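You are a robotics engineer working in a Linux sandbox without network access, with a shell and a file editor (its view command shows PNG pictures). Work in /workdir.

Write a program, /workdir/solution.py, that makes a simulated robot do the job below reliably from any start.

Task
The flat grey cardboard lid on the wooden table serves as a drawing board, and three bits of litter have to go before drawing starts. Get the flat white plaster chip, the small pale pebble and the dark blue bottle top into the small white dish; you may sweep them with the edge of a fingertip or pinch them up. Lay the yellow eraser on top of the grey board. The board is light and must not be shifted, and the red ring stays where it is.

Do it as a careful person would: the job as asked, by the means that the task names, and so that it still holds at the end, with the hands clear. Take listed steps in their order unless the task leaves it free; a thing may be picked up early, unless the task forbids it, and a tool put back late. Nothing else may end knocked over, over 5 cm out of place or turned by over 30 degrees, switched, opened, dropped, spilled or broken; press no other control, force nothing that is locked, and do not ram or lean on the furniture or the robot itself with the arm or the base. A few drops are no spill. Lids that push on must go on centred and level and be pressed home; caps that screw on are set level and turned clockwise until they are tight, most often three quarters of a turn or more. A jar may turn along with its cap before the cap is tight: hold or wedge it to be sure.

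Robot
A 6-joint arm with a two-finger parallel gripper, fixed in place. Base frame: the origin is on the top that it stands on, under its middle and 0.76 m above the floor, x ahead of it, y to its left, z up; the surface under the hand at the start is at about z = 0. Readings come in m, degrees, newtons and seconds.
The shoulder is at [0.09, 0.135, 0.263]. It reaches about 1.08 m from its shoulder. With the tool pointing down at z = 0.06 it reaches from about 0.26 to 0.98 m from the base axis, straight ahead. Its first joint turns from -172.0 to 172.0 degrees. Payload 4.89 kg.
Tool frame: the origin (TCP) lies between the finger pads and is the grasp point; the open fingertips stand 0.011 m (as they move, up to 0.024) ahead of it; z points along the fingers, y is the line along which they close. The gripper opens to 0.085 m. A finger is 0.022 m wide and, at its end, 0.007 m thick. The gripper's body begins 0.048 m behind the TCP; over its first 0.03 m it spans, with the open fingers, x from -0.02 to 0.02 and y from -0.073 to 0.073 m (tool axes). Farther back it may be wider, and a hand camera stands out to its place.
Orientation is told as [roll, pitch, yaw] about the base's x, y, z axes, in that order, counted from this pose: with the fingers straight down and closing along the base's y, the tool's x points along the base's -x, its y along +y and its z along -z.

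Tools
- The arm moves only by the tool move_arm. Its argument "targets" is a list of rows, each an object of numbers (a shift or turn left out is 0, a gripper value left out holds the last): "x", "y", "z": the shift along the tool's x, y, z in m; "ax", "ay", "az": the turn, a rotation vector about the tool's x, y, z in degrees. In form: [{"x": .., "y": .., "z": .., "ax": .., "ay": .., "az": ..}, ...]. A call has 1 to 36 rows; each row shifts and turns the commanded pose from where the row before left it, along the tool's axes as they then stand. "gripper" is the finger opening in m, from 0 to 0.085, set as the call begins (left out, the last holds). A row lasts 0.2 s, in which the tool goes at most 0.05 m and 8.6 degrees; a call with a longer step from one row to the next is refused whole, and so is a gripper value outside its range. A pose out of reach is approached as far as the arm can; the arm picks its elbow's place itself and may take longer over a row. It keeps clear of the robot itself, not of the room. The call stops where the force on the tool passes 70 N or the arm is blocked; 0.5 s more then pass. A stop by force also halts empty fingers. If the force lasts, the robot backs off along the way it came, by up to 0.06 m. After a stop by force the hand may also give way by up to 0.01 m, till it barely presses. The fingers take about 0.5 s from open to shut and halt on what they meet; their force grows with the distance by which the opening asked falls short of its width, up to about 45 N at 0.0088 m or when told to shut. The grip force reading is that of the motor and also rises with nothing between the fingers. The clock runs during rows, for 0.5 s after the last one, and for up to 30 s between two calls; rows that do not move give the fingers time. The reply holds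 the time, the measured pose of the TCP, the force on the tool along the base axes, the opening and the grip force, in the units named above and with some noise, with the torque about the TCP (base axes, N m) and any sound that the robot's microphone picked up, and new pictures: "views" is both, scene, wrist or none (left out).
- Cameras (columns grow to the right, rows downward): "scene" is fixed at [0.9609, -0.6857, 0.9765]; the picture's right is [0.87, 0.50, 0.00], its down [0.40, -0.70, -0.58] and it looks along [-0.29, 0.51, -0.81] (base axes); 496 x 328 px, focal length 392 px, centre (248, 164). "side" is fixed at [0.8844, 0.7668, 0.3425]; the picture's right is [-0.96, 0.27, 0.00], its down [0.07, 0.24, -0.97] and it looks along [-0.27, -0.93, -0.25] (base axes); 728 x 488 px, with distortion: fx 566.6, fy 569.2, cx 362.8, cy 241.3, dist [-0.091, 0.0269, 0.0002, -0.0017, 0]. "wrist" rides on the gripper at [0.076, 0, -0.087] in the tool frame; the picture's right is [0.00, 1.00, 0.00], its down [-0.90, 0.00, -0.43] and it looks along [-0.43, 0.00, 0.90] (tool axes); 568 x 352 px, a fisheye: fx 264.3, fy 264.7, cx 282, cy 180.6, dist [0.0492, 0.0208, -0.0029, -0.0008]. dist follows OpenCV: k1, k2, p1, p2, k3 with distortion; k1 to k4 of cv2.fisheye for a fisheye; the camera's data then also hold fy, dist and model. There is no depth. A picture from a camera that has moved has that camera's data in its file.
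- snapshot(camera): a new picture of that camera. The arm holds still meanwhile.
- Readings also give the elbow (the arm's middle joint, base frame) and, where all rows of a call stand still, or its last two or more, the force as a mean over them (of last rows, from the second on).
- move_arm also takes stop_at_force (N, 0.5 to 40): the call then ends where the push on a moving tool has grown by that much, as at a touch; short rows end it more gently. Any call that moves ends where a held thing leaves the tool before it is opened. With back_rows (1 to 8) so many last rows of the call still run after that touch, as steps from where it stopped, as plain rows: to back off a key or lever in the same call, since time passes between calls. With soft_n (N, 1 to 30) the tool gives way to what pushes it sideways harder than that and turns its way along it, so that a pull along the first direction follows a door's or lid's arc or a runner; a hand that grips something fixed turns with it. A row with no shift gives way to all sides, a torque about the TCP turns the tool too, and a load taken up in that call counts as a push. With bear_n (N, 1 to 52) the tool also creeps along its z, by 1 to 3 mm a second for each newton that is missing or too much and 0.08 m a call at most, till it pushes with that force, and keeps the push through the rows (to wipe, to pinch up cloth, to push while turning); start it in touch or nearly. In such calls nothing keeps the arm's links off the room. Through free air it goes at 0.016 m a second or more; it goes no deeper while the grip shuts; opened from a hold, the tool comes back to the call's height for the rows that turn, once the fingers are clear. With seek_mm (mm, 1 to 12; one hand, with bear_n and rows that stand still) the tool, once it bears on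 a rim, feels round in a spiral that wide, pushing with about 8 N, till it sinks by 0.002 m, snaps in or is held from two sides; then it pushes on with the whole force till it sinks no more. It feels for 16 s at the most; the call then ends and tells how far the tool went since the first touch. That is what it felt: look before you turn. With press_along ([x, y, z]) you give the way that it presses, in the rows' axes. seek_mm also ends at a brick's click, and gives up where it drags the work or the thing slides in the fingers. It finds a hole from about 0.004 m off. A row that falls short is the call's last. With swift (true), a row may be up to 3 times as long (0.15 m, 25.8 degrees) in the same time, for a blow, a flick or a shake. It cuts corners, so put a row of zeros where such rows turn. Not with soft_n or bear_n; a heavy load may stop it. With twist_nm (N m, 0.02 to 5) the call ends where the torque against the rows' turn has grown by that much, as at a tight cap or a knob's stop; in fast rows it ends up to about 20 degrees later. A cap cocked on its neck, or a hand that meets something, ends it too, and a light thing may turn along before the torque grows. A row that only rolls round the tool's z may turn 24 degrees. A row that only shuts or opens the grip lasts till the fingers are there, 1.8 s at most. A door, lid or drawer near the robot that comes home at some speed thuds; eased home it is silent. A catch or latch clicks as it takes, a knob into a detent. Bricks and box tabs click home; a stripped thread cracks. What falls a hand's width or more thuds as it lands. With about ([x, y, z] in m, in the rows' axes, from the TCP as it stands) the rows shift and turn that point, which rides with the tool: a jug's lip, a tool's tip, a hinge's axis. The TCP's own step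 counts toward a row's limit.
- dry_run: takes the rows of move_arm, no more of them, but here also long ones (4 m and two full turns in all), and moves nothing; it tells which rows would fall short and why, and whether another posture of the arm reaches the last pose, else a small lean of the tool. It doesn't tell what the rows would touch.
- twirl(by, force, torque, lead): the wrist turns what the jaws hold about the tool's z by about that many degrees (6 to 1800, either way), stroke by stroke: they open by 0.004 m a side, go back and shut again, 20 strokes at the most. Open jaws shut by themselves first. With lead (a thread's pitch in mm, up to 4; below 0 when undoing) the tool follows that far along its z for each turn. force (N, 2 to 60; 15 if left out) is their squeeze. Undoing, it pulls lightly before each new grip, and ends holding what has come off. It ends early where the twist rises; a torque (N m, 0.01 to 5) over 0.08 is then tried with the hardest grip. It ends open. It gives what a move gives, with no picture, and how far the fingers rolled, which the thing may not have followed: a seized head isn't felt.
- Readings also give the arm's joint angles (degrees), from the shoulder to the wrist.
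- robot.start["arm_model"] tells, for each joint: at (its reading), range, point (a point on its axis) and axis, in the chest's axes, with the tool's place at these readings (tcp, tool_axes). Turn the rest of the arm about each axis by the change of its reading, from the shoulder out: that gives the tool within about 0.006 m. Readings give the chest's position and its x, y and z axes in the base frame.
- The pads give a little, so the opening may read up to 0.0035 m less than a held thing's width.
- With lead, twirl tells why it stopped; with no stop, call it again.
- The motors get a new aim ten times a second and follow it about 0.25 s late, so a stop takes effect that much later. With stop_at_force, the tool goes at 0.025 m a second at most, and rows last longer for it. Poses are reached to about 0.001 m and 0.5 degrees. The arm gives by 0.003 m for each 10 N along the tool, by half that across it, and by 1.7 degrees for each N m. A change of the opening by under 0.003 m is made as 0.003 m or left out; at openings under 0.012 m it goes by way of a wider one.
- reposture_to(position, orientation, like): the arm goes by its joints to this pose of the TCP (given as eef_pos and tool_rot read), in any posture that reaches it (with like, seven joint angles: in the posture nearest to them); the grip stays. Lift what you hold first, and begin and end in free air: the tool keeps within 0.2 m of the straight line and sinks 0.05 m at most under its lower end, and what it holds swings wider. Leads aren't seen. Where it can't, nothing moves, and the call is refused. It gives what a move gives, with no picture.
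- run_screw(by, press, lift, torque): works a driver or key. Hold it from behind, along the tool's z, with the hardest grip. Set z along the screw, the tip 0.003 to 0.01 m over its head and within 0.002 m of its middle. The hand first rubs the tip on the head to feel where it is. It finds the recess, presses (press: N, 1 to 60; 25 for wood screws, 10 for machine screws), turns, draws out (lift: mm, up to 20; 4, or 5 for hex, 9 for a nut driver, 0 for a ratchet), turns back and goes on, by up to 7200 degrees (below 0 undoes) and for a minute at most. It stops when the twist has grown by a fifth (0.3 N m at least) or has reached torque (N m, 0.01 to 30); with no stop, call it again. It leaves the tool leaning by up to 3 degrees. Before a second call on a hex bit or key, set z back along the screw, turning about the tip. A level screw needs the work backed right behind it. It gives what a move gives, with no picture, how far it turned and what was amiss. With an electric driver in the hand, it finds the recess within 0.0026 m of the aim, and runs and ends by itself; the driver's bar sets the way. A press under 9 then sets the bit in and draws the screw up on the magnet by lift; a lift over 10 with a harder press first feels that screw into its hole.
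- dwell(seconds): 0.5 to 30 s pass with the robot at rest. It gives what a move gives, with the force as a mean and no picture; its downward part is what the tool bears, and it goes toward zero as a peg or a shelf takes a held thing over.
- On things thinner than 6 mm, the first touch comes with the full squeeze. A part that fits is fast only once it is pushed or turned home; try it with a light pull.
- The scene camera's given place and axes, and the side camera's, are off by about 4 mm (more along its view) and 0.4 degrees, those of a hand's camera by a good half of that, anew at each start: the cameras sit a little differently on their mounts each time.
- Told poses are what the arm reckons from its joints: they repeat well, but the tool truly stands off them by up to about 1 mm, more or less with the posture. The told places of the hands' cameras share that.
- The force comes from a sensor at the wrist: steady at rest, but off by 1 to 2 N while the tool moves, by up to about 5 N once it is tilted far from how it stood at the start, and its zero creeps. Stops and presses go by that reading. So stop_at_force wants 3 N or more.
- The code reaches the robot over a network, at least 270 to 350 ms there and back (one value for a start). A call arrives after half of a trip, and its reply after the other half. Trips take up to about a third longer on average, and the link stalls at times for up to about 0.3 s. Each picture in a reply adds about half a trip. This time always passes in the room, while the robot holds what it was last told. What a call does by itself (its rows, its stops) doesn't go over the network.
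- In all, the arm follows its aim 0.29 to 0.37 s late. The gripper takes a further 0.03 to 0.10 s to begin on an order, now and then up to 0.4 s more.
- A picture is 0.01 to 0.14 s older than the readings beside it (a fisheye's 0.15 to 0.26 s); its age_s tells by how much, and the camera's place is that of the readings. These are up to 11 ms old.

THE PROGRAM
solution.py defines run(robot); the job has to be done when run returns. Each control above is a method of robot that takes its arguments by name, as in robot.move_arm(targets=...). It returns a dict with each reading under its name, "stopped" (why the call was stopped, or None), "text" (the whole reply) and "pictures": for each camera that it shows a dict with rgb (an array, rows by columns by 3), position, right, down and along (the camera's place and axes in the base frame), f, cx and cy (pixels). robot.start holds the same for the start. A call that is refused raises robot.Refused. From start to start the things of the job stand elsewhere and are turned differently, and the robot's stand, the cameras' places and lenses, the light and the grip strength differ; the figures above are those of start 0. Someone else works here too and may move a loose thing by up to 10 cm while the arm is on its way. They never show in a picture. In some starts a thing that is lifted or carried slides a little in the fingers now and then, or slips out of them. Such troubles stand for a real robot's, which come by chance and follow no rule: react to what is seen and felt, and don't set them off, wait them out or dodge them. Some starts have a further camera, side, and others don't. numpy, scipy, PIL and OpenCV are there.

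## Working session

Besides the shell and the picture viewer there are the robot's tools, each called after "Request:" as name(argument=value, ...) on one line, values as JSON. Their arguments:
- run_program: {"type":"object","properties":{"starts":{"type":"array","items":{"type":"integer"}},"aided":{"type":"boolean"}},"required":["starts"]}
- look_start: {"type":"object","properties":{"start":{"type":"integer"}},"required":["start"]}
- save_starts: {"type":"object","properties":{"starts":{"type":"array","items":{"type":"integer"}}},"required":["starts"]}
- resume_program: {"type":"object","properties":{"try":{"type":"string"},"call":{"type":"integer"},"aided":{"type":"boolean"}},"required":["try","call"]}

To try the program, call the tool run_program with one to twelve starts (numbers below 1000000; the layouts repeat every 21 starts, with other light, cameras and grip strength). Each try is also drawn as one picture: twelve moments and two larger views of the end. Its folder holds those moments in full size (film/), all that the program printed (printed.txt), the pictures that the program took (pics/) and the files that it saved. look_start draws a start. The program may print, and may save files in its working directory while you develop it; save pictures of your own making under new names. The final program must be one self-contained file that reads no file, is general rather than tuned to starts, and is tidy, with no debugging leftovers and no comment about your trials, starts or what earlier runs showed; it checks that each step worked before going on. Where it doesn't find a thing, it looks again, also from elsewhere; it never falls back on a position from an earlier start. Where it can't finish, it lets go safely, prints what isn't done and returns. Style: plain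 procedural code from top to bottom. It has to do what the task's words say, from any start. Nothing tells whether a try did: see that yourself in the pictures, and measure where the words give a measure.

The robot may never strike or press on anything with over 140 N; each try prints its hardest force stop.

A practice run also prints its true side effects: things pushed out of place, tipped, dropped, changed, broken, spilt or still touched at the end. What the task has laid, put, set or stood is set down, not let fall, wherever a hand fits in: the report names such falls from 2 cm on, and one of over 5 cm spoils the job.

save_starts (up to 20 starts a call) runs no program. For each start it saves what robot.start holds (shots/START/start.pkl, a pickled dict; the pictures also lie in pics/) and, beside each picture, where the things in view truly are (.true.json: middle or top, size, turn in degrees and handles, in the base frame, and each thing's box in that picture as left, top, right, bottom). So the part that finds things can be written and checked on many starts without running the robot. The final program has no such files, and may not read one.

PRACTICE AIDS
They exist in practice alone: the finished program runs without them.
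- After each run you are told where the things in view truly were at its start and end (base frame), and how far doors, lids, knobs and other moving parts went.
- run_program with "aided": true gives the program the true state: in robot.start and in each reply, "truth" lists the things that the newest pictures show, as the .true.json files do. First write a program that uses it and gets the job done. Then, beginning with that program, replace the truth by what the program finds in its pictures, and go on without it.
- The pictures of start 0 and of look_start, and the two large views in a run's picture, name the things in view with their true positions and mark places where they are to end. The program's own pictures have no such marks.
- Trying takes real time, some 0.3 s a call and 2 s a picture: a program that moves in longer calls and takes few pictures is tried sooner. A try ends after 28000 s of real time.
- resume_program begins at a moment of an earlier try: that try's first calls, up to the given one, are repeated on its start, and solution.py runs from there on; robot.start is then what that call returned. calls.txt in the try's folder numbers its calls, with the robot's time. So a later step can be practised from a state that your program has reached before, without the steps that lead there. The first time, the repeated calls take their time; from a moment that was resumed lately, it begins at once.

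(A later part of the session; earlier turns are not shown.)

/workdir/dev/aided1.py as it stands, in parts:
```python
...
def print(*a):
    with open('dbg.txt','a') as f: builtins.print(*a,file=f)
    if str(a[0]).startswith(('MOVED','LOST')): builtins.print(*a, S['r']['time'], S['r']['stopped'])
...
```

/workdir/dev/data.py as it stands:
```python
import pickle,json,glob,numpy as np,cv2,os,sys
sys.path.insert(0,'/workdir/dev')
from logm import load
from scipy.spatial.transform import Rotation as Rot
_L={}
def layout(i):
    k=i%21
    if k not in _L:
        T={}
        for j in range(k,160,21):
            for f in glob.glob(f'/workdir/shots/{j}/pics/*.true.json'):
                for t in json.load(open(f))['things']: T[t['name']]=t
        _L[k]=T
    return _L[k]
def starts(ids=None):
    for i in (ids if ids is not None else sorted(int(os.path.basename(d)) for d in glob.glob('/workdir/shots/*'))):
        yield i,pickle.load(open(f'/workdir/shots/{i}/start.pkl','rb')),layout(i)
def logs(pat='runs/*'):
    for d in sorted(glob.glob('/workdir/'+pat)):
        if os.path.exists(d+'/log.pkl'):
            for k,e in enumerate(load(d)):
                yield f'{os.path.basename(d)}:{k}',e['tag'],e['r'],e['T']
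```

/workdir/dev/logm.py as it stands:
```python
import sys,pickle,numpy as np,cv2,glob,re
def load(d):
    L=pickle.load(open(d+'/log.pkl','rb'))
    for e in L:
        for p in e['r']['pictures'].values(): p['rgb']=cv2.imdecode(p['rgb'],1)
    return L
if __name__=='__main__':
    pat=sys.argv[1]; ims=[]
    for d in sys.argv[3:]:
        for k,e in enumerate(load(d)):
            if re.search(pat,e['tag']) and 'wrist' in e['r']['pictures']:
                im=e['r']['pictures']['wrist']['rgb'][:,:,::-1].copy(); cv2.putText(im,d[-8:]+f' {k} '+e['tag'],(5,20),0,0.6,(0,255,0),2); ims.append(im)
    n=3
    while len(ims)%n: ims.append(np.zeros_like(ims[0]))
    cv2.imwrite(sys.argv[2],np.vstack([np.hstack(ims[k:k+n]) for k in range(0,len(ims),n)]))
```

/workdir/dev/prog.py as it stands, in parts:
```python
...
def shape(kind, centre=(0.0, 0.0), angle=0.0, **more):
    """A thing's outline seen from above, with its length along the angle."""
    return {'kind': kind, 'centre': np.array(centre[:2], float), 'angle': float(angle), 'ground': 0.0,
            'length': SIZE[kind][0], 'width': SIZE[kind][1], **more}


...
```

```bash
cd /workdir && sed -n 330,900p dev/prog.py
```

```text
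    off_board = outside(board, view['xy'])
    over_table = (np.minimum(over_board, off_board) > 0.005) & (over_dish > 0.005)
    wood, grey, paleness, things = is_wood(view), is_grey(view), view['light'] + view['blue'] / 2, []
    for kind, body in coloured_patches(view):
        gap = cv2.distanceTransform(1 - body, cv2.DIST_L2, 3) * view['cell']
        around = (gap > 0.004) & (gap < 0.03) & view['seen']
        if over_board[body > 0].min() < -0.007:
            ground, backing = BOARD_TOP, mean_of(np.maximum(grey, wood & (over_board > 0)), around & (gap < 0.015))
        elif over_dish[body > 0].mean() < 0:
            ground, backing = DISH_FLOOR, float(kind == ERASER)
        else:
            beside_board = off_board[body > 0].mean() > 0.002
            ground, backing = 0.0, beside_board * mean_of(wood, around & over_table) ** (3 if kind in PALE else 1)
        if kind in PALE:
            darker = paleness < np.percentile(paleness[body > 0], 95) - 0.15
            backing *= mean_of(darker, around & (gap < 0.01) & (over_dish > 0.005)) ** 4
        points = at_height(picture, view['xy'][body > 0], plane, ground + 0.005)
        long_axis = np.linalg.eigh(np.cov(points.T))[1][:, 1]
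        angle = np.degrees(np.arctan2(long_axis[1], long_axis[0]))
        thing = shape(kind, points.mean(0), angle, ground=ground,
                      length=np.ptp(points @ unit(angle)), width=np.ptp(points @ unit(angle + 90)))
        thing['score'] = backing * size_fit(picture, thing)
        if backing > 0.5 and thing['score'] > 0.2:
            things.append(thing)
    return things


def dish_contents(picture, dish):
    """The litter in the dish by name: the bottle top is dark, the chip creamier than the dish, the pebble speckled."""
    plane, cell = DISH_FLOOR + 0.006, 0.001
    view = top_view(picture, dish['centre'], DISH_RADIUS + 0.01, plane, cell)
    view['seen'] &= outside(dish, at_height(picture, view['xy'], plane, DISH_RIM)) < -0.004
    if not view['seen'].any():
        return {}
    light = view['light'] - np.median(view['light'][view['seen']])
    tint = np.median(view['blue'][view['seen']]) - view['blue']
    points, angles, contents = square_grid(0.024, cell), np.arange(0, 180, 15), {}

    dark_blue = morph(view, (tint < -0.08) & (light < -0.4) & view['seen'], cv2.MORPH_CLOSE, 0.007)
    for body in sorted(patches(view, dark_blue, 0.0002), key=np.sum)[-1:]:
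        contents[CAP] = shape(CAP, view['xy'][body > 0].mean(0))
        view['seen'] &= morph(view, body, cv2.MORPH_DILATE, 0.005) == 0

    creamy, scores = np.clip(tint, -0.04, 0.07) + 0.15 * light, []
    for angle in angles:
        gap, across = outside(shape(CHIP, angle=angle), points), points @ unit(angle + 90)
        flanks = [mean_under(view, creamy, (gap > 0) & (gap < 0.004) & (side * across > 0)) for side in (-1, 1)]
        even = (spread_under(view, light, gap < -0.004) < 0.1) & (share_seen(view, gap < -0.003) > 0.7)
        scores.append((mean_under(view, creamy, gap < -0.003) - np.max(flanks, 0)) * even)
    for chip in best_matches(view, CHIP, scores, angles, CHIP_LEAST)[:1]:
        contents[CHIP] = chip
        view['seen'] &= outside(chip, view['xy']) > 0.001

    speckle = np.minimum(np.abs(light - cv2.GaussianBlur(light, (0, 0), 0.002 / cell)), 0.15) * view['seen']
    bodies = [outside(shape(PEBBLE, angle=angle), points) < -0.002 for angle in angles]
    scores = [slide(speckle, body / body.sum()) for body in bodies]
    for pebble in best_matches(view, PEBBLE, scores, angles, PEBBLE_LEAST)[:1]:
        contents[PEBBLE] = pebble
    return contents


# ---------------------------------------------------------------- moving the hand

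def hand_place(job):
    """The pinch point and the hand's yaw, as last read."""
    position, axes = tool_pose(job['reading'])
    _, _, z, w = Rotation.from_matrix(axes @ FINGERS_DOWN).as_quat()
    return position + PINCH * axes[:, 2], wrap(2 * np.degrees(np.arctan2(z, w)), outward(position), 360)


def fingertip_height(job, opening):
    """The height of the lowest fingertip corner, with the hand where it is and the fingers at an opening."""
    position, axes = tool_pose(job['reading'])
    slant = np.abs(axes[2, :2]) @ (FINGER_WIDTH / 2, opening / 2 + FINGER_THICKNESS)
    return position[2] + tip_length(opening) * axes[2, 2] - slant


def rows_to(job, point, yaw, step):
    """Rows that take the pinch point along a line, bent outward where that would come close to the base."""
    position, axes = tool_pose(job['reading'])
    start, start_yaw = hand_place(job)
    berth = min(0.35, np.hypot(*start[:2]), np.hypot(*point[:2]))
    count = int(max(np.linalg.norm(point - start) / step, abs(yaw - start_yaw) / TURN_STEP)) + 1
    rows = []
    for share in np.arange(1, count + 1) / count:
        via = start + share * (point - start)
        via[:2] *= max(berth / np.hypot(*via[:2]), 1)
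        next_position, next_axes = pose_for(via, start_yaw + share * (yaw - start_yaw))
        shift, turn = next_position - position, Rotation.from_matrix(axes.T @ next_axes).as_rotvec(degrees=True)
        parts = int(max(np.linalg.norm(shift) / 0.049, np.linalg.norm(turn) / 8.5)) + 1
        for _ in range(parts):
            values = np.concatenate([axes.T @ shift, turn]) / parts
            rows.append(dict(zip(('x', 'y', 'z', 'ax', 'ay', 'az'), values.tolist())))
            axes = axes @ Rotation.from_rotvec(turn / parts, degrees=True).as_matrix()
        position = next_position
    return rows


def move(job, xy, z, yaw, step, **options):
    """Move the pinch point and mind the load; False if the move was stopped."""
    rows = rows_to(job, np.array([*xy, z]), yaw, step)
    for first in range(0, len(rows), MOST_ROWS):
        job['reading'] = job['robot'].move_arm(targets=rows[first:first + MOST_ROWS], **options)
        stopped = job['reading']['stopped']
        mind_load(job)
        if stopped:
            return False
    return True


def move_upright(job, z, step=SLOW_STEP, **options):
    point, yaw = hand_place(job)
    return move(job, point[:2], z, yaw, step, **options)


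def feel_down(job, xy, yaw, ground):
    """Sink toward a surface till the hand or its load touches something; False if nothing is there."""
    return not (move(job, xy, ground + 0.018, yaw, 0.005, stop_at_force=TOUCH_FORCE)
                and move(job, xy, ground - 0.011, yaw, 0.001, stop_at_force=TOUCH_FORCE))


def set_fingers(job, opening):
    job['opening'] = float(np.clip(opening, 0, OPEN))
    job['reading'] = job['robot'].move_arm(targets=[{}], gripper=job['opening'])


def is_gripping(job):
    """Whether the fingers press on something that keeps them from closing as far as they were told."""
    return job['reading']['grip_width'] > job['opening'] + 0.0012 and job['reading']['gripper_force'] > 3


def part_with_load(job):
    """Note that the load has left the fingers about where the hand is."""
    kind, job['load'] = job['load']['kind'], None
    job['known'][kind] = shape(kind, *hand_place(job))


def mind_load(job):
    """Tighten a grip that has gone slack; if that meets nothing, the load is lost."""
    if job['load'] and not is_gripping(job):
        set_fingers(job, job['reading']['grip_width'] - SQUEEZE)
        if not is_gripping(job):
            print(f"The {job['load']['kind']} slipped out of the fingers.")
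            part_with_load(job)


# ---------------------------------------------------------------- looking

def photograph(job, camera):
    pictures = job['robot'].snapshot(camera=camera)['pictures']
    return picture_of({**job['reading'], 'pictures': pictures}, camera, job['mount_error'])


def look_from(job, xy, z, yaw):
    """A wrist picture from over a place. A load is kept low; an empty hand opens to clear the view."""
    if job['load']:
        move(job, xy, CARRY_HEIGHT, yaw, CARRY_STEP)
    if not job['load']:
        if hand_place(job)[0][2] < HOVER_HEIGHT - 0.003:
            move_upright(job, HOVER_HEIGHT)
        move(job, xy, z, yaw, FREE_STEP, gripper=OPEN)
    return photograph(job, 'wrist')


def look_at_dish(job, dish, turn=0):
    yaw = outward(dish['centre']) + turn
    return look_from(job, dish['centre'] + 0.03 * unit(yaw), DISH_VIEW_HEIGHT, yaw)


def handy_yaw(job, xy, angle):
    """Of the two yaws along an angle, the one that keeps the wrist near the middle of its range."""
    point, yaw = hand_place(job)
    return wrap(angle, outward(xy) + np.clip(yaw - outward(point), -20, 20))


def look_at(job, thing, closely):
    kind, centre = thing['kind'], thing['centre']
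    if kind == DISH:
        return look_at_dish(job, thing)
    if kind == BOARD:
        return look_from(job, centre, WIDE_VIEW_HEIGHT, handy_yaw(job, centre, thing['angle'] + 90))
    yaw = outward(centre) if kind == CAP else handy_yaw(job, centre, thing['angle'])
    return look_from(job, centre, max(thing['ground'] + 0.04, HOVER_HEIGHT) if closely else NEAR_VIEW_HEIGHT, yaw)


def small_things(job, picture, centre, half):
    """The small things in a picture, but none at places where the fingers have come up empty time and again."""
    things = find_small_things(picture, centre, half, job['known'][BOARD], job['known'][DISH])
    return [thing for thing in things if len(misses_at(job, thing)) < 4]


def misses_at(job, thing):
    """The failed grasps at a thing's place."""
    return [miss for miss in job['misses'] if distance(miss['centre'], thing['centre']) < 0.012]


def could_be(job, thing, kind):
    """The chip and the pebble can pass for each other; neither gets far onto the table from where it last was."""
    if kind not in PALE or thing['kind'] not in PALE:
        return thing['kind'] == kind
    known = job['known']
    if thing['kind'] != kind and thing['kind'] in known and outside(known[thing['kind']], thing['centre']) < 0.01:
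        return False
    return thing['ground'] == BOARD_TOP or outside(known.get(kind, known[BOARD]), thing['centre']) < 0.15


def sightings(job, kind, picture, centre, half):
    """Where a picture shows a thing of this kind within reach; clear ones near the centre come first."""
    if kind in (BOARD, DISH):
        found = (find_boards if kind == BOARD else find_dishes)(picture, centre, half)
    else:
        found = [{**thing, 'kind': kind, 'score': thing['score'] * (1 if thing['kind'] == kind else 0.5)}
                 for thing in small_things(job, picture, centre, half) if could_be(job, thing, kind)]
    found = [thing for thing in found if NEAREST < np.hypot(*thing['centre']) < FARTHEST]
    return sorted(found, key=lambda thing: -thing['score'] / (1 + distance(thing['centre'], centre) / (2 * half)))


def close_in(job, guess):
    """Go over a guessed place till a look from there confirms the one before; the thing, or None."""
    kind = guess['kind']
    large = kind in (BOARD, DISH)
    for look in range(5):
        picture = look_at(job, guess, closely=look > 0)
        found = sightings(job, kind, picture, guess['centre'], 0.08 if look and not large else 0.17)
        if not found:
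            return None
        offset, guess = distance(found[0]['centre'], guess['centre']), found[0]
        if offset < 0.03 if large else look > 0 and offset < 0.006:
            job['known'][kind], job['picture'] = guess, picture
            return guess
    return None


def search(job, kind):
    """Look round from several places, and go only to what two viewpoints show at the same spot."""
    places = [job['known'][name]['centre'] for name in dict.fromkeys((kind, BOARD, DISH)) if name in job['known']]
    half, seen, tried = 0.25 if kind in LITTER else 0.6, [], []
    for place in places + [job['home']]:
        for turn in (0, 90, -45, None):
            picture = (photograph(job, 'scene') if turn is None
                       else look_from(job, place, WIDE_VIEW_HEIGHT, outward(place) + turn))
            for guess in sightings(job, kind, picture, place, half):
                spot, eye = guess['centre'], picture['position']
                agreed = any(distance(spot, other) < 0.035 and distance(eye, its_eye) > 0.03 for other, its_eye in seen)
                seen.append((spot, eye))
                if agreed and all(distance(spot, other) > 0.03 for other in tried):
                    tried.append(spot)
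                    if close_in(job, guess):
                        return job['known'][kind]
    return None


def look_where_known(job, kind):
    return close_in(job, job['known'][kind]) if kind in job['known'] else None


def find(job, kind):
    return look_where_known(job, kind) or search(job, kind)


def survey(job):
    """First guesses for the dish, the board and the eraser from the scene camera."""
    picture = picture_of(job['reading'], 'scene')
    middle = at_height(picture, (picture['position'] + picture['along'])[:2],
                       picture['position'][2] + picture['along'][2], 0.0)
    for kind in (DISH, BOARD, ERASER):
        if kind != ERASER or {DISH, BOARD} <= set(job['known']):
            found = sightings(job, kind, picture, middle, 0.6)
            if found:
                job['known'][kind] = max(found, key=lambda thing: thing['score'])


def calibrate_wrist_camera(job):
    """The dish stays put while the hand turns, so any turning of its seen place is the camera's mount error."""
    equations, places = [], []
    for turn in (-70, 70, 0):
        picture = look_at_dish(job, job['known'][DISH], turn)
        for dish in sightings(job, DISH, picture, job['known'][DISH]['centre'], 0.1)[:1]:
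            equations.append(np.hstack([np.eye(2), tool_pose(job['reading'])[1][:2, :2]]))
            places.append(dish['centre'])
    if len(places) == 3:
        solution, misfit, _, _ = np.linalg.lstsq(np.vstack(equations), np.concatenate(places), rcond=None)
        if np.sqrt(misfit[0]) < 0.002 and np.hypot(*solution[2:]) < 0.01:
            job['mount_error'][:2] += solution[2:]


def look_over_board(job):
    """The small things on the board by name, with their places noted; None if the board isn't found."""
    board = find(job, BOARD)
    if not board:
        return None
    things = sorted(small_things(job, job['picture'], board['centre'], 0.2), key=lambda thing: thing['score'])
    lying = {thing['kind']: thing for thing in things if thing['ground'] == BOARD_TOP}
    job['known'].update(lying)
    return lying


def look_into_dish(job, wanted):
    """The names of the litter in the dish; further looks are taken while a wanted bit doesn't show."""
    dish = find(job, DISH)
    if not dish:
        return set()
    contents = set(dish_contents(job['picture'], dish))
    for turn in (90, -90):
        if not contents >= set(wanted):
            picture = look_at_dish(job, dish, turn)
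            for again in sightings(job, DISH, picture, dish['centre'], 0.1)[:1]:
                contents |= set(dish_contents(picture, again))
    return contents


# ---------------------------------------------------------------- taking and setting down

def plan_grasp(job, thing):
    """Pinch point, yaw, opening and width of the best grasp that keeps the fingers off all else."""
    others = [other for other in small_things(job, job['picture'], thing['centre'], 0.1)
              if distance(other['centre'], thing['centre']) > 0.012]
    if thing['ground'] == 0:
        others += [job['known'][BOARD], job['known'][DISH]]
    length, width, height = SIZE[thing['kind']]
    if thing['kind'] != CAP:
        ways = [(thing['angle'] + turn, np.hypot(*(unit(turn) * (width, length))), abs(turn) ** 1.5 / 70000)
                for turn in (0, -20, 20, -40, 40, 90)]
    elif thing['width'] < 0.65 * thing['length']:
        ways = [(thing['angle'], height, 0.0), (thing['angle'] + 90, length, 0.006)]
    else:
        ways = [(outward(thing['centre']) + turn, width, abs(turn) / 90000) for turn in range(-75, 91, 15)]
    plans, misses = [], misses_at(job, thing)
    margin = 0.002 * sum(miss['blocked'] for miss in misses)
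    for angle, span, cost in ways:
        yaw = handy_yaw(job, thing['centre'], angle)
        cost += 0.004 * sum(abs(wrap(yaw - miss['yaw'])) < 10 for miss in misses)
        for play in (0.022, 0.015, 0.008):
            for shift in np.linspace(-0.009, 0.009, 13):
                centre = thing['centre'] + shift * unit(yaw)
                fingers = centre + finger_points(yaw, span + play)
                room = min([play / 2] + [outside(other, fingers).min() - margin for other in others])
                merit = 3 * min(room, 0.003) + room / 2 + play / 10 - cost - shift ** 2 / 0.01
                plans.append((merit, centre, yaw, span + play, span))
    return max(plans, key=lambda plan: plan[0])[1:]


def pinch(job, centre, yaw, width, height):
    """Close in small steps, with the fingertips held at a height, till something is gently gripped."""
    for opening in [*np.arange(width - SQUEEZE, 0.003, -SQUEEZE), 0.0]:
        rise = height - min(fingertip_height(job, gap) for gap in (job['reading']['grip_width'], opening + SQUEEZE))
        if rise > 0.0004:
            move(job, centre, hand_place(job)[0][2] + rise, yaw, SLOW_STEP)
        set_fingers(job, opening)
        if is_gripping(job):
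            if job['reading']['grip_width'] < opening + SQUEEZE / 2:
                set_fingers(job, opening - 0.003)
            return is_gripping(job)
    return False


def pick_up(job, thing):
    """Feel for the surface on both sides of a thing, pinch it and lift it; True if it is then held."""
    kind, ground = thing['kind'], thing['ground']
    centre, yaw, opening, width = plan_grasp(job, thing)
    move(job, centre, hand_place(job)[0][2], yaw, SLOW_STEP, gripper=float(opening))
    touched = feel_down(job, centre, yaw, ground)
    surface = fingertip_height(job, opening)
    blocked = surface > ground + max(SIZE[kind][2] / 2, 0.003)
    if touched and not blocked and pinch(job, centre, yaw, width, surface + GRIP_HEIGHT[kind]):
        job['load'] = thing
    move_upright(job, CARRY_HEIGHT)
    if not job['load']:
        job['misses'].append({'centre': thing['centre'], 'yaw': yaw, 'blocked': blocked})
    return bool(job['load'])


def release(job):
    """Ease off the touch, open the fingers a little and draw them up."""
    height = hand_place(job)[0][2]
    move_upright(job, height + 0.002)
    if job['load']:
        part_with_load(job)
    set_fingers(job, job['reading']['grip_width'] + 0.005)
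    move_upright(job, max(height + 0.02, HOVER_HEIGHT))


def set_down(job, spot, yaw, ground):
    """Lower the load at a spot, and let go only if it is felt to rest at about the right height."""
    move(job, spot, CARRY_HEIGHT, yaw, CARRY_STEP)
    if job['load']:
        touched = feel_down(job, spot, yaw, ground)
        if touched and -0.002 < hand_place(job)[0][2] - ground < 0.015:
            release(job)
        else:
            move_upright(job, CARRY_HEIGHT)


def put_back(job):
    """Set a load that can't be delivered down where it came from."""
    if job['load']:
        spot, yaw = job['load']['centre'], outward(job['load']['centre'])
        move(job, spot, CARRY_HEIGHT, yaw, CARRY_STEP)
        if job['load'] and not feel_down(job, spot, yaw, BOARD_TOP):
            feel_down(job, spot, yaw, 0.0)
        release(job)


def spot_in_dish(job, dish):
    """The load's place and yaw in the dish, with the whole arrangement turned to miss what lies there."""
    kind, contents = job['load']['kind'], dish_contents(job['picture'], dish).values()
    radius, bearing, angle = DISH_PLACES[kind]
    plans = []
    for turn in range(-180, 180, 10):
        ahead = outward(dish['centre']) + turn
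        spot, yaw = dish['centre'] + radius * unit(ahead + bearing), ahead + angle
        points = spot + np.vstack([np.linspace(-0.5, 0.5, 5)[:, None] * SIZE[kind][0] * unit(yaw),
                                   finger_points(yaw, job['reading']['grip_width'])])
        overlap = sum(np.maximum(-outside(other, points), 0).mean() * SIZE[other['kind']][2] for other in contents)
        plans.append((overlap + 2e-8 * abs(turn), spot, handy_yaw(job, spot, yaw)))
    return min(plans, key=lambda plan: plan[0])[1:]


def put_in_dish(job):
    for _ in range(3):
        dish = job['load'] and find(job, DISH)
        if dish and job['load']:
            set_down(job, *spot_in_dish(job, dish), DISH_FLOOR)
    put_back(job)


def put_on_board(job, lying):
    """Set the load down as near to the board's middle as the things lying there allow."""
    spots = job['known'][BOARD]['centre'] + square_grid(0.05, 0.025).reshape(-1, 2)
    spot = max(spots, key=lambda spot: min([0.05] + [distance(spot, other['centre']) for other in lying.values()])
               - 0.1 * distance(spot, job['known'][BOARD]['centre']))
    set_down(job, spot, outward(spot), BOARD_TOP)
    put_back(job)


# ---------------------------------------------------------------- the job

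def clear_away(job, kind):
    """Get one bit of litter into the dish; True once it is seen there."""
    for _ in range(ATTEMPTS):
        thing = look_where_known(job, kind)
        if not thing:
            if kind in look_into_dish(job, [kind]):
                return True
            look_over_board(job)
            thing = find(job, kind)
        if not thing:
            return False
        if not pick_up(job, thing):
            look_over_board(job)
            continue
        put_in_dish(job)
        if distance(job['known'][kind]['centre'], job['known'][DISH]['centre']) < DISH_FLOOR_RADIUS:
            if kind in look_into_dish(job, [kind]):
                return True
    return False


def is_laid(job, lying):
    return ERASER in lying and outside(job['known'][BOARD], lying[ERASER]['centre']) < -0.025


def lay_eraser(job):
    """Get the eraser onto the board, till it is seen there."""
    for _ in range(ATTEMPTS):
        lying = look_over_board(job)
        if lying is None or is_laid(job, lying):
            return
        eraser = find(job, ERASER)
        if not eraser:
            return
        if pick_up(job, eraser):
            put_on_board(job, lying)


def inspect(job):
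    """The things that are not seen to be where they belong."""
    in_dish = look_into_dish(job, LITTER)
    lying = look_over_board(job) or {}
    undone = [kind for kind in LITTER if kind not in in_dish or (kind in lying and close_in(job, lying[kind]))]
    return undone if is_laid(job, lying) else [*undone, ERASER]


def do_job(job):
    """Work through the steps and return what remains undone."""
    undone = [*LITTER, ERASER]
    survey(job)
    if not find(job, DISH):
        print('The dish was not found.')
        return undone
    calibrate_wrist_camera(job)
    if look_over_board(job) is None:
        print('The board was not found.')
        return undone
    for rounds_left in reversed(range(ROUNDS)):
        cleared = [clear_away(job, kind) for kind in LITTER if kind in undone]
        if ERASER in undone and (all(cleared) or not rounds_left):
            lay_eraser(job)
        undone = inspect(job)
        if not undone:
            break
    return undone


def run(robot):
    job = {'robot': robot, 'reading': robot.start, 'home': np.array(robot.start['eef_pos'][:2]),
           'mount_error': np.zeros(3), 'opening': OPEN, 'load': None, 'known': {}, 'misses': [], 'picture': None}
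    try:
        undone = do_job(job)
    except robot.Refused as refusal:
        print(f'The robot refused a call, so the job is not checked and may be unfinished: {refusal}')
        undone = None
    put_back(job)
    move_upright(job, WIDE_VIEW_HEIGHT, FREE_STEP)
    for kind in undone or []:
        print(f"Not done: the {kind} is not seen {'on the board' if kind == ERASER else 'in the dish'}.")
    if undone == []:
        print('Done: the litter is in the dish and the eraser lies on the board.')
```

```bash
cd /workdir && (python -m pyflakes dev/prog.py 2>&1 || true) && awk 'length>120{print FILENAME": "FNR": "length}' dev/prog.py; python - <<'E'
import ast,re
src=open('/workdir/dev/prog.py').read()
t=ast.parse(src)
names=[]
for n in t.body:
    if isinstance(n,ast.FunctionDef): names.append(n.name)
    elif isinstance(n,ast.Assign):
        for tg in n.targets:
            for x in ast.walk(tg):
                if isinstance(x,ast.Name): names.append(x.id)
for n in names:
    c=len(re.findall(r'\b'+n+r'\b',src))
    if c<2: print('unused',n)
# unused locals/args
for f in t.body:
    if isinstance(f,ast.FunctionDef):
        stores={x.id for x in ast.walk(f) if isinstance(x,ast.Name) and isinstance(x.ctx,ast.Store)}|{a.arg for a in f.args.args}
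        loads={x.id for x in ast.walk(f) if isinstance(x,ast.Name) and isinstance(x.ctx,ast.Load)}
        if stores-loads-{'_'}: print(f.name,stores-loads)
print(re.findall(r'open\(|truth|pickle|imwrite|import \w+',src))
E
cp dev/prog.py solution.py && cmp dev/prog.py solution.py && echo copied
```

```text
python3.13: No module named pyflakes
unused run
['import cv2', 'import numpy', 'import Rotation']
copied
```

Request:
run_program(starts=[1008,1009,1010,1011,1012,1013,1014,1015,1016,1017,1018,1019], aided=false)

```text
start 1008: the program ran to its end; ended at 205 s after 95 calls; force stops 0; side effects: none; picture: runs/022_start1008/film.png
truly, at the start (base frame, m): plaster chip middle [0.834, 0.068, 0.031], turned 76.0 degrees; trinket dish middle [0.388, -0.142, 0.012], turned -163.0 degrees; pebble middle [0.93, 0.032, 0.032], turned 76.0 degrees; bottle top middle [0.856, -0.052, 0.034], turned 76.0 degrees; eraser middle [0.662, -0.502, 0.005], turned 34.0 degrees; shoe box lid middle [0.866, -0.013, 0.014], turned 76.0 degrees
truly, at the end (base frame, m): plaster chip middle [0.383, -0.151, 0.011], turned 66.0 degrees; trinket dish middle [0.388, -0.142, 0.012], turned -163.0 degrees; pebble middle [0.404, -0.133, 0.012], turned 113.0 degrees; bottle top middle [0.38, -0.124, 0.014], turned 16.0 degrees; eraser middle [0.867, -0.011, 0.033], turned 89.0 degrees; shoe box lid middle [0.866, -0.013, 0.014], turned 76.0 degrees
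Done: the litter is in the dish and the eraser lies on the board.

start 1009: the program ran to its end; ended at 186 s after 94 calls; force stops 0; side effects: none; picture: runs/022_start1009/film.png
truly, at the start (base frame, m): plaster chip middle [0.508, -0.268, 0.031], turned 33.0 degrees; trinket dish middle [0.909, -0.258, 0.012], turned -115.0 degrees; pebble middle [0.553, -0.36, 0.032], turned 33.0 degrees; bottle top middle [0.442, -0.371, 0.034], turned 33.0 degrees; eraser middle [0.509, 0.117, 0.005], turned 127.0 degrees; shoe box lid middle [0.476, -0.349, 0.014], turned 33.0 degrees; curtain ring middle [0.65, 0.047, 0.005], turned 0.0 degrees
truly, at the end (base frame, m): plaster chip middle [0.905, -0.259, 0.011], turned 69.0 degrees; trinket dish middle [0.909, -0.258, 0.012], turned -115.0 degrees; pebble middle [0.921, -0.242, 0.012], turned 154.0 degrees; bottle top middle [0.89, -0.251, 0.019], turned 55.0 degrees; eraser middle [0.475, -0.35, 0.033], turned 49.0 degrees; shoe box lid middle [0.476, -0.349, 0.014], turned 33.0 degrees
The plaster chip slipped out of the fingers.
Done: the litter is in the dish and the eraser lies on the board.

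start 1010: the program ran to its end; ended at 201 s after 95 calls; force stops 0; side effects: none; picture: runs/022_start1010/film.png
truly, at the start (base frame, m): plaster chip middle [0.477, -0.516, 0.031], turned 56.0 degrees; trinket dish middle [0.487, -0.229, 0.012], turned 100.0 degrees; pebble middle [0.555, -0.583, 0.032], turned 56.0 degrees; bottle top middle [0.457, -0.636, 0.034], turned 56.0 degrees; eraser middle [0.217, -0.812, 0.005], turned -40.0 degrees; shoe box lid middle [0.479, -0.603, 0.014], turned 56.0 degrees; curtain ring middle [0.26, -0.417, 0.005], turned 90.0 degrees
truly, at the end (base frame, m): plaster chip middle [0.48, -0.239, 0.011], turned 62.0 degrees; trinket dish middle [0.487, -0.229, 0.012], turned 100.0 degrees; pebble middle [0.502, -0.223, 0.012], turned 111.0 degrees; bottle top middle [0.48, -0.21, 0.014], turned 50.0 degrees; eraser middle [0.479, -0.603, 0.033], turned 35.0 degrees; shoe box lid middle [0.479, -0.603, 0.014], turned 56.0 degrees; curtain ring middle [0.26, -0.417, 0.005], turned 90.0 degrees
Done: the litter is in the dish and the eraser lies on the board.

start 1011: the program ran to its end; ended at 436 s after 222 calls; force stops 0; side effects: none; picture: runs/022_start1011/film.png
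truly, at the start (base frame, m): plaster chip middle [0.545, -0.426, 0.031], turned 23.0 degrees; trinket dish middle [0.64, -0.696, 0.012], turned -33.0 degrees; pebble middle [0.575, -0.524, 0.032], turned 23.0 degrees; bottle top middle [0.464, -0.516, 0.034], turned 23.0 degrees; eraser middle [0.64, -0.049, 0.005], turned 134.0 degrees; shoe box lid middle [0.501, -0.5, 0.014], turned 23.0 degrees
truly, at the end (base frame, m): plaster chip middle [0.633, -0.707, 0.011], turned 49.0 degrees; trinket dish middle [0.64, -0.696, 0.012], turned -33.0 degrees; pebble middle [0.657, -0.694, 0.012], turned 97.0 degrees; bottle top middle [0.464, -0.516, 0.034], turned 23.0 degrees; eraser middle [0.502, -0.499, 0.033], turned 41.0 degrees; shoe box lid middle [0.501, -0.5, 0.014], turned 23.0 degrees; curtain ring middle [0.713, -0.302, 0.005], turned -45.0 degrees
Not done: the bottle top is not seen in the dish.

start 1012: the program ran to its end; ended at 204 s after 95 calls; force stops 0; side effects: none; picture: runs/022_start1012/film.png
truly, at the start (base frame, m): plaster chip middle [0.337, -0.234, 0.031], turned 92.0 degrees; trinket dish middle [0.759, -0.572, 0.012], turned -101.0 degrees; pebble middle [0.439, -0.243, 0.032], turned 92.0 degrees; bottle top middle [0.391, -0.343, 0.034], turned 92.0 degrees; eraser middle [0.748, -0.083, 0.005], turned 84.0 degrees; shoe box lid middle [0.39, -0.303, 0.014], turned 92.0 degrees; curtain ring middle [0.698, -0.287, 0.005], turned -45.0 degrees
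truly, at the end (base frame, m): plaster chip middle [0.749, -0.581, 0.011], turned 48.0 degrees; trinket dish middle [0.759, -0.572, 0.012], turned -101.0 degrees; pebble middle [0.776, -0.572, 0.012], turned 102.0 degrees; bottle top middle [0.756, -0.553, 0.014], turned 67.0 degrees; eraser middle [0.389, -0.301, 0.033], turned 47.0 degrees; shoe box lid middle [0.39, -0.303, 0.014], turned 92.0 degrees; curtain ring middle [0.698, -0.287, 0.005], turned -45.0 degrees
Done: the litter is in the dish and the eraser lies on the board.

start 1013: the program ran to its end; ended at 198 s after 95 calls; force stops 0; side effects: none; picture: runs/022_start1013/film.png
truly, at the start (base frame, m): plaster chip middle [0.808, -0.047, 0.031], turned 74.0 degrees; trinket dish middle [0.54, 0.146, 0.012], turned 94.0 degrees; pebble middle [0.903, -0.086, 0.032], turned 74.0 degrees; bottle top middle [0.826, -0.167, 0.034], turned 74.0 degrees; eraser middle [0.513, -0.312, 0.005], turned 114.0 degrees; shoe box lid middle [0.837, -0.129, 0.014], turned 74.0 degrees; curtain ring middle [0.516, -0.149, 0.005], turned 135.0 degrees
truly, at the end (base frame, m): plaster chip middle [0.543, 0.135, 0.011], turned 106.0 degrees; trinket dish middle [0.54, 0.146, 0.012], turned 94.0 degrees; pebble middle [0.547, 0.164, 0.012], turned 152.0 degrees; bottle top middle [0.523, 0.154, 0.014], turned 64.0 degrees; eraser middle [0.836, -0.127, 0.033], turned 81.0 degrees; shoe box lid middle [0.837, -0.129, 0.014], turned 74.0 degrees; curtain ring middle [0.516, -0.149, 0.005], turned 135.0 degrees
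Done: the litter is in the dish and the eraser lies on the board.

start 1014: the program ran to its end; ended at 202 s after 95 calls; force stops 0; side effects: none; picture: runs/022_start1014/film.png
truly, at the start (base frame, m): plaster chip middle [0.436, -0.261, 0.031], turned -45.0 degrees; trinket dish middle [0.488, -0.404, 0.012], turned 136.0 degrees; pebble middle [0.355, -0.325, 0.032], turned -45.0 degrees; bottle top middle [0.322, -0.218, 0.034], turned -45.0 degrees; eraser middle [0.586, -0.025, 0.005], turned -95.0 degrees; shoe box lid middle [0.35, -0.247, 0.014], turned -45.0 degrees; curtain ring middle [0.607, -0.197, 0.005], turned -45.0 degrees
truly, at the end (base frame, m): plaster chip middle [0.481, -0.417, 0.011], turned -136.0 degrees; trinket dish middle [0.488, -0.404, 0.012], turned 136.0 degrees; pebble middle [0.506, -0.404, 0.012], turned 105.0 degrees; bottle top middle [0.486, -0.387, 0.014], turned -78.0 degrees; eraser middle [0.35, -0.245, 0.033], turned -130.0 degrees; shoe box lid middle [0.35, -0.247, 0.014], turned -45.0 degrees; curtain ring middle [0.607, -0.197, 0.005], turned -45.0 degrees
Done: the litter is in the dish and the eraser lies on the board.

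start 1015: the program ran to its end; ended at 195 s after 95 calls; force stops 0; side effects: none; picture: runs/022_start1015/film.png
truly, at the start (base frame, m): plaster chip middle [0.562, -0.174, 0.031], turned -45.0 degrees; trinket dish middle [0.432, -0.415, 0.012], turned -77.0 degrees; pebble middle [0.482, -0.238, 0.032], turned -45.0 degrees; bottle top middle [0.448, -0.132, 0.034], turned -45.0 degrees; eraser middle [0.564, 0.035, 0.005], turned 159.0 degrees; shoe box lid middle [0.477, -0.16, 0.014], turned -45.0 degrees
truly, at the end (base frame, m): plaster chip middle [0.426, -0.427, 0.011], turned -140.0 degrees; trinket dish middle [0.432, -0.415, 0.012], turned -77.0 degrees; pebble middle [0.448, -0.412, 0.012], turned -72.0 degrees; bottle top middle [0.43, -0.397, 0.016], turned -99.0 degrees; eraser middle [0.479, -0.161, 0.033], turned 69.0 degrees; shoe box lid middle [0.477, -0.16, 0.014], turned -45.0 degrees; curtain ring middle [0.717, -0.131, 0.005], turned -45.0 degrees
Done: the litter is in the dish and the eraser lies on the board.

start 1016: the program ran to its end; ended at 194 s after 95 calls; force stops 0; side effects: none; picture: runs/022_start1016/film.png
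truly, at the start (base frame, m): plaster chip middle [0.312, -0.39, 0.031], turned -173.0 degrees; trinket dish middle [0.606, -0.473, 0.012], turned 155.0 degrees; pebble middle [0.311, -0.287, 0.032], turned -173.0 degrees; bottle top middle [0.415, -0.327, 0.034], turned -173.0 degrees; eraser middle [0.598, -0.242, 0.005], turned 143.0 degrees; shoe box lid middle [0.376, -0.331, 0.014], turned -173.0 degrees
truly, at the end (base frame, m): plaster chip middle [0.597, -0.485, 0.011], turned -131.0 degrees; trinket dish middle [0.606, -0.473, 0.012], turned 155.0 degrees; pebble middle [0.619, -0.475, 0.012], turned -85.0 degrees; bottle top middle [0.607, -0.453, 0.014], turned 145.0 degrees; eraser middle [0.374, -0.329, 0.033], turned -136.0 degrees; shoe box lid middle [0.375, -0.331, 0.014], turned -173.0 degrees; curtain ring middle [0.666, -0.256, 0.005], turned -45.0 degrees
Done: the litter is in the dish and the eraser lies on the board.

start 1017: the program ran to its end; ended at 198 s after 95 calls; force stops 0; side effects: none; picture: runs/022_start1017/film.png
truly, at the start (base frame, m): plaster chip middle [0.544, -0.448, 0.031], turned -36.0 degrees; trinket dish middle [0.792, -0.448, 0.012], turned 168.0 degrees; pebble middle [0.475, -0.524, 0.032], turned -36.0 degrees; bottle top middle [0.425, -0.425, 0.034], turned -36.0 degrees; eraser middle [0.712, -0.182, 0.005], turned 56.0 degrees; shoe box lid middle [0.457, -0.448, 0.014], turned -36.0 degrees; curtain ring middle [0.65, -0.083, 0.005], turned 0.0 degrees
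truly, at the end (base frame, m): plaster chip middle [0.782, -0.459, 0.011], turned 57.0 degrees; trinket dish middle [0.792, -0.448, 0.012], turned 168.0 degrees; pebble middle [0.809, -0.448, 0.012], turned 113.0 degrees; bottle top middle [0.789, -0.427, 0.014], turned -62.0 degrees; eraser middle [0.455, -0.446, 0.033], turned 41.0 degrees; shoe box lid middle [0.457, -0.448, 0.014], turned -36.0 degrees
Done: the litter is in the dish and the eraser lies on the board.

start 1018: the program ran to its end; ended at 200 s after 95 calls; force stops 0; side effects: none; picture: runs/022_start1018/film.png
truly, at the start (base frame, m): plaster chip middle [0.812, -0.131, 0.031], turned -144.0 degrees; trinket dish middle [0.568, 0.244, 0.012], turned 160.0 degrees; pebble middle [0.761, -0.042, 0.032], turned -144.0 degrees; bottle top middle [0.872, -0.025, 0.034], turned -144.0 degrees; eraser middle [0.39, -0.286, 0.005], turned -151.0 degrees; shoe box lid middle [0.839, -0.049, 0.014], turned -144.0 degrees; curtain ring middle [0.46, -0.035, 0.005], turned 135.0 degrees
truly, at the end (base frame, m): plaster chip middle [0.579, 0.235, 0.011], turned -66.0 degrees; trinket dish middle [0.568, 0.244, 0.012], turned 160.0 degrees; pebble middle [0.571, 0.259, 0.012], turned -2.0 degrees; bottle top middle [0.549, 0.245, 0.014], turned -141.0 degrees; eraser middle [0.84, -0.049, 0.033], turned -94.0 degrees; shoe box lid middle [0.839, -0.049, 0.014], turned -144.0 degrees; curtain ring middle [0.46, -0.035, 0.005], turned 135.0 degrees
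Done: the litter is in the dish and the eraser lies on the board.

start 1019: the program ran to its end; ended at 198 s after 95 calls; force stops 0; side effects: none; picture: runs/022_start1019/film.png
truly, at the start (base frame, m): plaster chip middle [0.417, -0.059, 0.031], turned 168.0 degrees; trinket dish middle [0.773, 0.008, 0.012], turned -138.0 degrees; pebble middle [0.449, 0.038, 0.032], turned 168.0 degrees; bottle top middle [0.535, -0.032, 0.034], turned 168.0 degrees; eraser middle [0.499, 0.339, 0.005], turned 57.0 degrees; shoe box lid middle [0.496, -0.024, 0.014], turned 168.0 degrees; curtain ring middle [0.476, 0.29, 0.005], turned 0.0 degrees
truly, at the end (base frame, m): plaster chip middle [0.773, -0.006, 0.011], turned 91.0 degrees; trinket dish middle [0.773, 0.008, 0.012], turned -138.0 degrees; pebble middle [0.785, 0.021, 0.012], turned 142.0 degrees; bottle top middle [0.758, 0.019, 0.014], turned 147.0 degrees; eraser middle [0.497, -0.024, 0.033], turned -93.0 degrees; shoe box lid middle [0.496, -0.024, 0.014], turned 168.0 degrees; curtain ring middle [0.476, 0.29, 0.005], turned 0.0 degrees
Done: the litter is in the dish and the eraser lies on the board.
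```

View /workdir/runs/022_start1011/film.png

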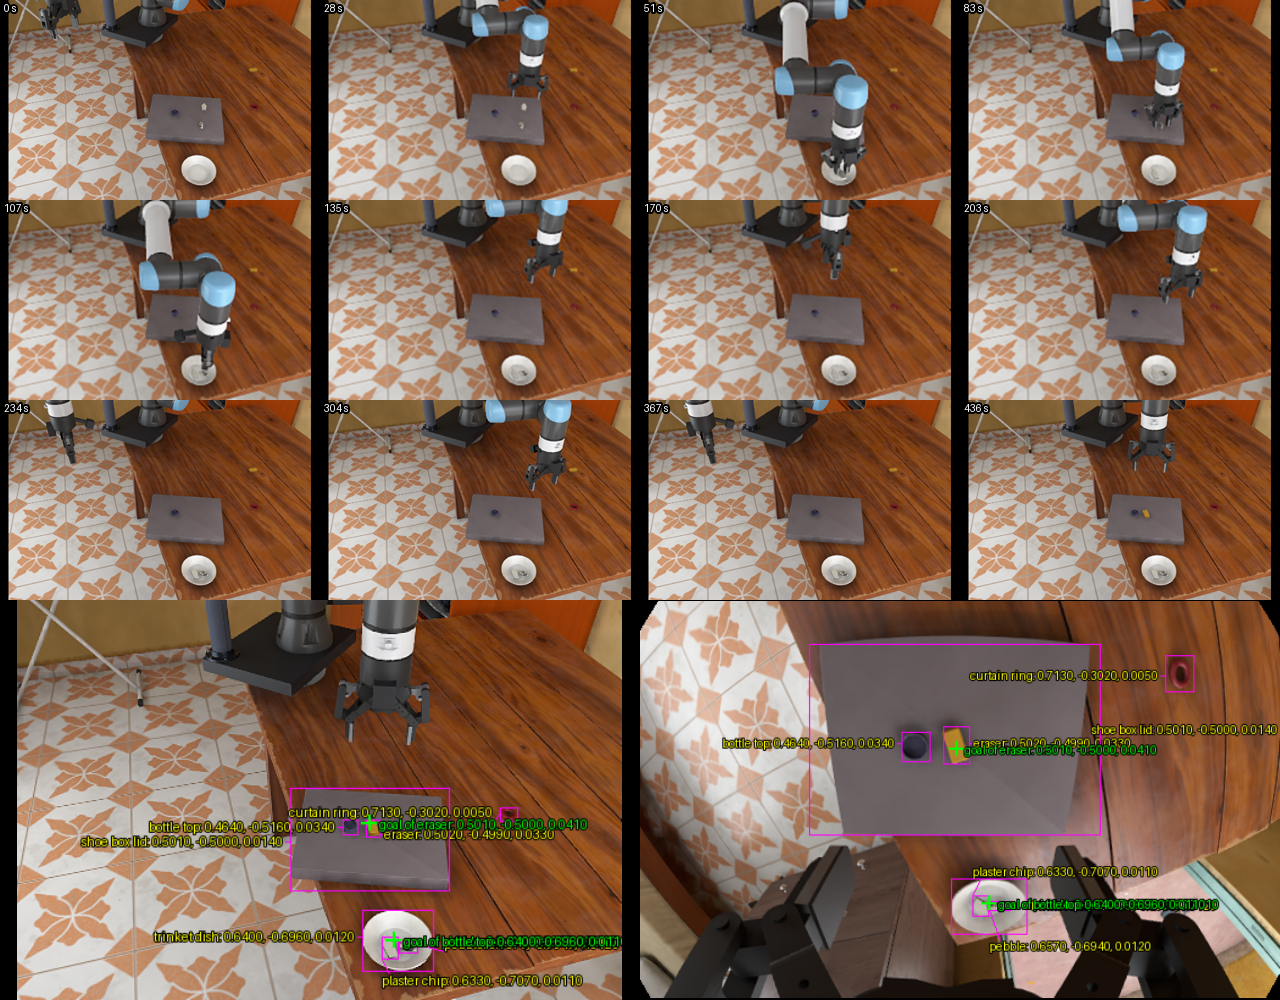

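```bash
cd /workdir && ls runs/022_start1011 runs/022_start1011/pics | head -150; cut -c1-160 runs/022_start1011/calls.txt | sed -n 1,130p; cat dev/lm.py
```

```text
runs/022_start1011:
calls.txt
film
film.png
pics
printed.txt
solution.py

runs/022_start1011/pics:
000_scene.json
000_scene.png
000_side.json
000_side.png
000_wrist.json
000_wrist.png
003_wrist.json
003_wrist.png
005_wrist.json
005_wrist.png
008_wrist.json
008_wrist.png
010_wrist.json
010_wrist.png
013_wrist.json
013_wrist.png
015_wrist.json
015_wrist.png
018_wrist.json
018_wrist.png
033_wrist.json
033_wrist.png
043_wrist.json
043_wrist.png
045_wrist.json
045_wrist.png
048_wrist.json
048_wrist.png
059_wrist.json
059_wrist.png
070_wrist.json
070_wrist.png
073_wrist.json
073_wrist.png
075_wrist.json
075_wrist.png
078_wrist.json
078_wrist.png
081_wrist.json
081_wrist.png
083_wrist.json
083_wrist.png
086_wrist.json
086_wrist.png
088_wrist.json
088_wrist.png
091_wrist.json
091_wrist.png
093_wrist.json
093_wrist.png
096_wrist.json
096_wrist.png
098_wrist.json
098_wrist.png
100_wrist.json
100_wrist.png
101_scene.json
101_scene.png
103_wrist.json
103_wrist.png
105_wrist.json
105_wrist.png
107_wrist.json
107_wrist.png
110_wrist.json
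110_wrist.png
112_wrist.json
112_wrist.png
115_wrist.json
115_wrist.png
117_wrist.json
117_wrist.png
119_wrist.json
119_wrist.png
121_wrist.json
121_wrist.png
124_wrist.json
124_wrist.png
125_scene.json
125_scene.png
127_wrist.json
127_wrist.png
129_wrist.json
129_wrist.png
132_wrist.json
132_wrist.png
134_wrist.json
134_wrist.png
136_wrist.json
136_wrist.png
138_wrist.json
138_wrist.png
141_wrist.json
141_wrist.png
143_wrist.json
143_wrist.png
144_scene.json
144_scene.png
146_wrist.json
146_wrist.png
148_wrist.json
148_wrist.png
151_wrist.json
151_wrist.png
152_scene.json
152_scene.png
154_wrist.json
154_wrist.png
156_wrist.json
156_wrist.png
159_wrist.json
159_wrist.png
161_wrist.json
161_wrist.png
163_wrist.json
163_wrist.png
165_wrist.json
165_wrist.png
168_wrist.json
168_wrist.png
170_wrist.json
170_wrist.png
172_wrist.json
172_wrist.png
175_wrist.json
175_wrist.png
177_wrist.json
177_wrist.png
179_wrist.json
179_wrist.png
181_wrist.json
181_wrist.png
184_wrist.json
184_wrist.png
186_wrist.json
186_wrist.png
188_wrist.json
188_wrist.png
190_wrist.json
190_wrist.png
191_scene.json
1 5.4 s move_arm
2 5.8 s snapshot
3 9.3 s move_arm
4 9.7 s snapshot
5 15.3 s move_arm
6 15.8 s snapshot
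7 19.2 s move_arm
8 19.6 s snapshot
9 22.6 s move_arm
10 23.0 s snapshot
11 25.6 s move_arm
12 26.0 s snapshot
13 27.8 s move_arm
14 28.2 s snapshot
15 30.7 s move_arm
16 32.8 s move_arm
17 38.8 s move_arm
18 40.0 s move_arm
19 41.8 s move_arm
20 43.0 s move_arm
21 44.3 s move_arm
22 45.8 s move_arm
23 47.4 s move_arm
24 51.1 s move_arm
25 51.5 s snapshot
26 53.4 s move_arm
27 55.5 s move_arm
28 60.3 s move_arm
29 61.6 s move_arm
30 63.1 s move_arm
31 65.4 s move_arm
32 66.9 s move_arm
33 67.3 s snapshot
34 70.0 s move_arm
35 70.4 s snapshot
36 72.1 s move_arm
37 72.5 s snapshot
38 74.8 s move_arm
39 77.0 s move_arm
40 82.5 s move_arm
41 83.8 s move_arm
42 85.4 s move_arm
43 87.1 s move_arm
44 90.0 s move_arm
45 90.4 s snapshot
46 94.1 s move_arm
47 96.1 s move_arm
48 101.2 s move_arm
49 102.5 s move_arm
50 104.3 s move_arm
51 106.6 s move_arm
52 109.9 s move_arm
53 110.3 s snapshot
54 113.1 s move_arm
55 113.5 s snapshot
56 116.3 s move_arm
57 116.7 s snapshot
58 120.9 s move_arm
59 121.3 s snapshot
60 128.0 s move_arm
61 128.5 s snapshot
62 132.2 s move_arm
63 132.6 s snapshot
64 135.5 s move_arm
65 135.9 s snapshot
66 137.9 s move_arm
67 138.4 s snapshot
68 142.7 s move_arm
69 143.1 s snapshot
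70 148.6 s move_arm
71 149.1 s snapshot
72 151.7 s move_arm
73 152.1 s snapshot
74 154.4 s move_arm
75 154.8 s snapshot
76 157.1 s move_arm
77 157.4 s snapshot
78 158.1 s snapshot
79 160.9 s move_arm
80 161.3 s snapshot
81 163.5 s move_arm
82 164.0 s snapshot
83 166.0 s move_arm
84 166.4 s snapshot
85 170.2 s move_arm
86 170.6 s snapshot
87 176.2 s move_arm
88 176.6 s snapshot
89 179.6 s move_arm
90 180.1 s snapshot
91 182.3 s move_arm
92 182.7 s snapshot
93 184.9 s move_arm
94 185.2 s snapshot
95 187.1 s move_arm
96 187.4 s snapshot
97 189.7 s move_arm
98 190.1 s snapshot
99 190.7 s snapshot
100 193.9 s move_arm
101 194.3 s snapshot
102 198.6 s move_arm
103 198.9 s snapshot
104 203.0 s move_arm
105 203.4 s snapshot
106 205.8 s move_arm
107 206.2 s snapshot
108 207.6 s move_arm
109 208.0 s snapshot
110 210.4 s move_arm
111 210.8 s snapshot
112 213.8 s move_arm
113 214.2 s snapshot
114 216.6 s move_arm
115 217.0 s snapshot
116 217.6 s snapshot
117 222.1 s move_arm
118 222.4 s snapshot
119 226.8 s move_arm
120 227.3 s snapshot
121 233.1 s move_arm
122 233.5 s snapshot
123 234.5 s snapshot
124 239.1 s move_arm
125 239.4 s snapshot
126 243.6 s move_arm
127 243.9 s snapshot
128 250.6 s move_arm
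129 251.0 s snapshot
130 254.6 s move_arm
import sys,re; sys.path.insert(0,'/workdir/dev')
from logm import load
import numpy as np,cv2
ims=[]
for spec in sys.argv[1:]:
    d,ns=spec.split(':'); L=load('/workdir/runs/'+d)
    for n in map(int,ns.split(',')):
        e=min(L,key=lambda e:abs(e['n']-n))
        for c,p in e['r']['pictures'].items():
            im=cv2.resize(p['rgb'][:,:,::-1].copy(),(568,352)); cv2.putText(im,f"{d[4:]} #{e['n']} {e['tag'][-40:]}",(40,20),0,0.55,(0,255,0),2); ims.append(im)
while len(ims)%3: ims.append(ims[0]*0)
cv2.imwrite('/workdir/dev/m1.png',np.vstack([np.hstack(ims[k:k+3]) for k in range(0,len(ims),3)]))
```

```bash
cd /workdir && cat runs/022_start1011/pics/013_wrist.json; ls dev; ls shots | wc -l; cat > dev/ld.py <<'E'
import json,numpy as np,cv2,glob,os
def load_pic(path):
    d=json.load(open(path[:-4]+'.json'))
    p={k:(np.array(v) if isinstance(v,list) else v) for k,v in d.items()}
    p['rgb']=cv2.imread(path)[:,:,::-1].copy()
    p['clear']=np.ones(p['rgb'].shape[:2],np.uint8)
    return p
E
cat dev/t_small3.py; cat dev/t_fp.py
```

```text
{"position": [0.4792, -0.4367, 0.331], "right": [0.9239, 0.3828, 0.0005], "down": [0.3459, -0.8352, 0.4276], "along": [0.1641, -0.3948, -0.904], "f": 264.3, "cx": 282.0, "cy": 180.6, "fy": 264.7, "dist": [0.0492, 0.0208, -0.0029, -0.0008], "model": "fisheye", "age_s": 0.231}aided1.py
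base.py
base2.py
build.sh
data.py
dm.py
fp.pkl
fpm.py
harness.py
lm.py
logm.py
m1.png
m2.png
m3.png
mont.py
peb.py
pm.py
prog.py
prog_v0.py
prog_v3.py
stats.py
t_big.py
t_dish.py
t_er.py
t_er2.py
t_fp.py
t_geo.py
t_pack.py
t_pack2.py
t_small.py
t_small2.py
t_small3.py
t_wood.py
vis0.py
vision.py
160
from t_small2 import *
import re
pat=sys.argv[1] if len(sys.argv)>1 else 'runs/*'
for id,tag,r,T in logs(pat):
    if 'wrist' not in r['pictures'] or id[:3]<'012': continue
    p=picture_of(r,'wrist'); c=np.array(r['eef_pos']); last=tag.split('/')[-1]
    if last=='close_in board': do('board',id,p,c,0.2,T,ALL)
    elif last.startswith('close_in') and last[9:] in ALL:
        n=last[9:]; do(('near' if c[2]>0.12 else 'hover')+(' on board' if T[n]['centre'][2]>0.025 else ' on table'),id,p,c,0.17,T,[n,RING])
report()
from data import *
from prog import *
import glob
out=[];N=0
for d in sorted(glob.glob('/workdir/runs/01[2-59]*')+glob.glob('/workdir/runs/02*')):
  try: L=load(d)
  except Exception: continue
  for e in L:
    T=e['T']
    if 'wrist' in e['r']['pictures'] and e['tag'].endswith('close_in board') and T:
        N+=1; p=picture_of(e['r'],'wrist',e['mount']); b=find_boards(p,np.array(T['shoe box lid']['centre'][:2]),0.17)
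        if not b: print('no board',d,e['n']); continue
        b=b[0]
        for t in find_small_things(p,b['centre'],0.2,b,shape(DISH,T['trinket dish']['centre'])):
            if t['ground']==BOARD_TOP and t['kind'] in PALE and all(distance(t['centre'],T[k]['centre'])>0.025 for k in PALE):
                out.append((d[-12:],e['n'],t['kind'],round(t['score'],2),round(float(outside(b,t['centre'])),3)))
print(N,len(out)); print(*out,sep='\n')
```

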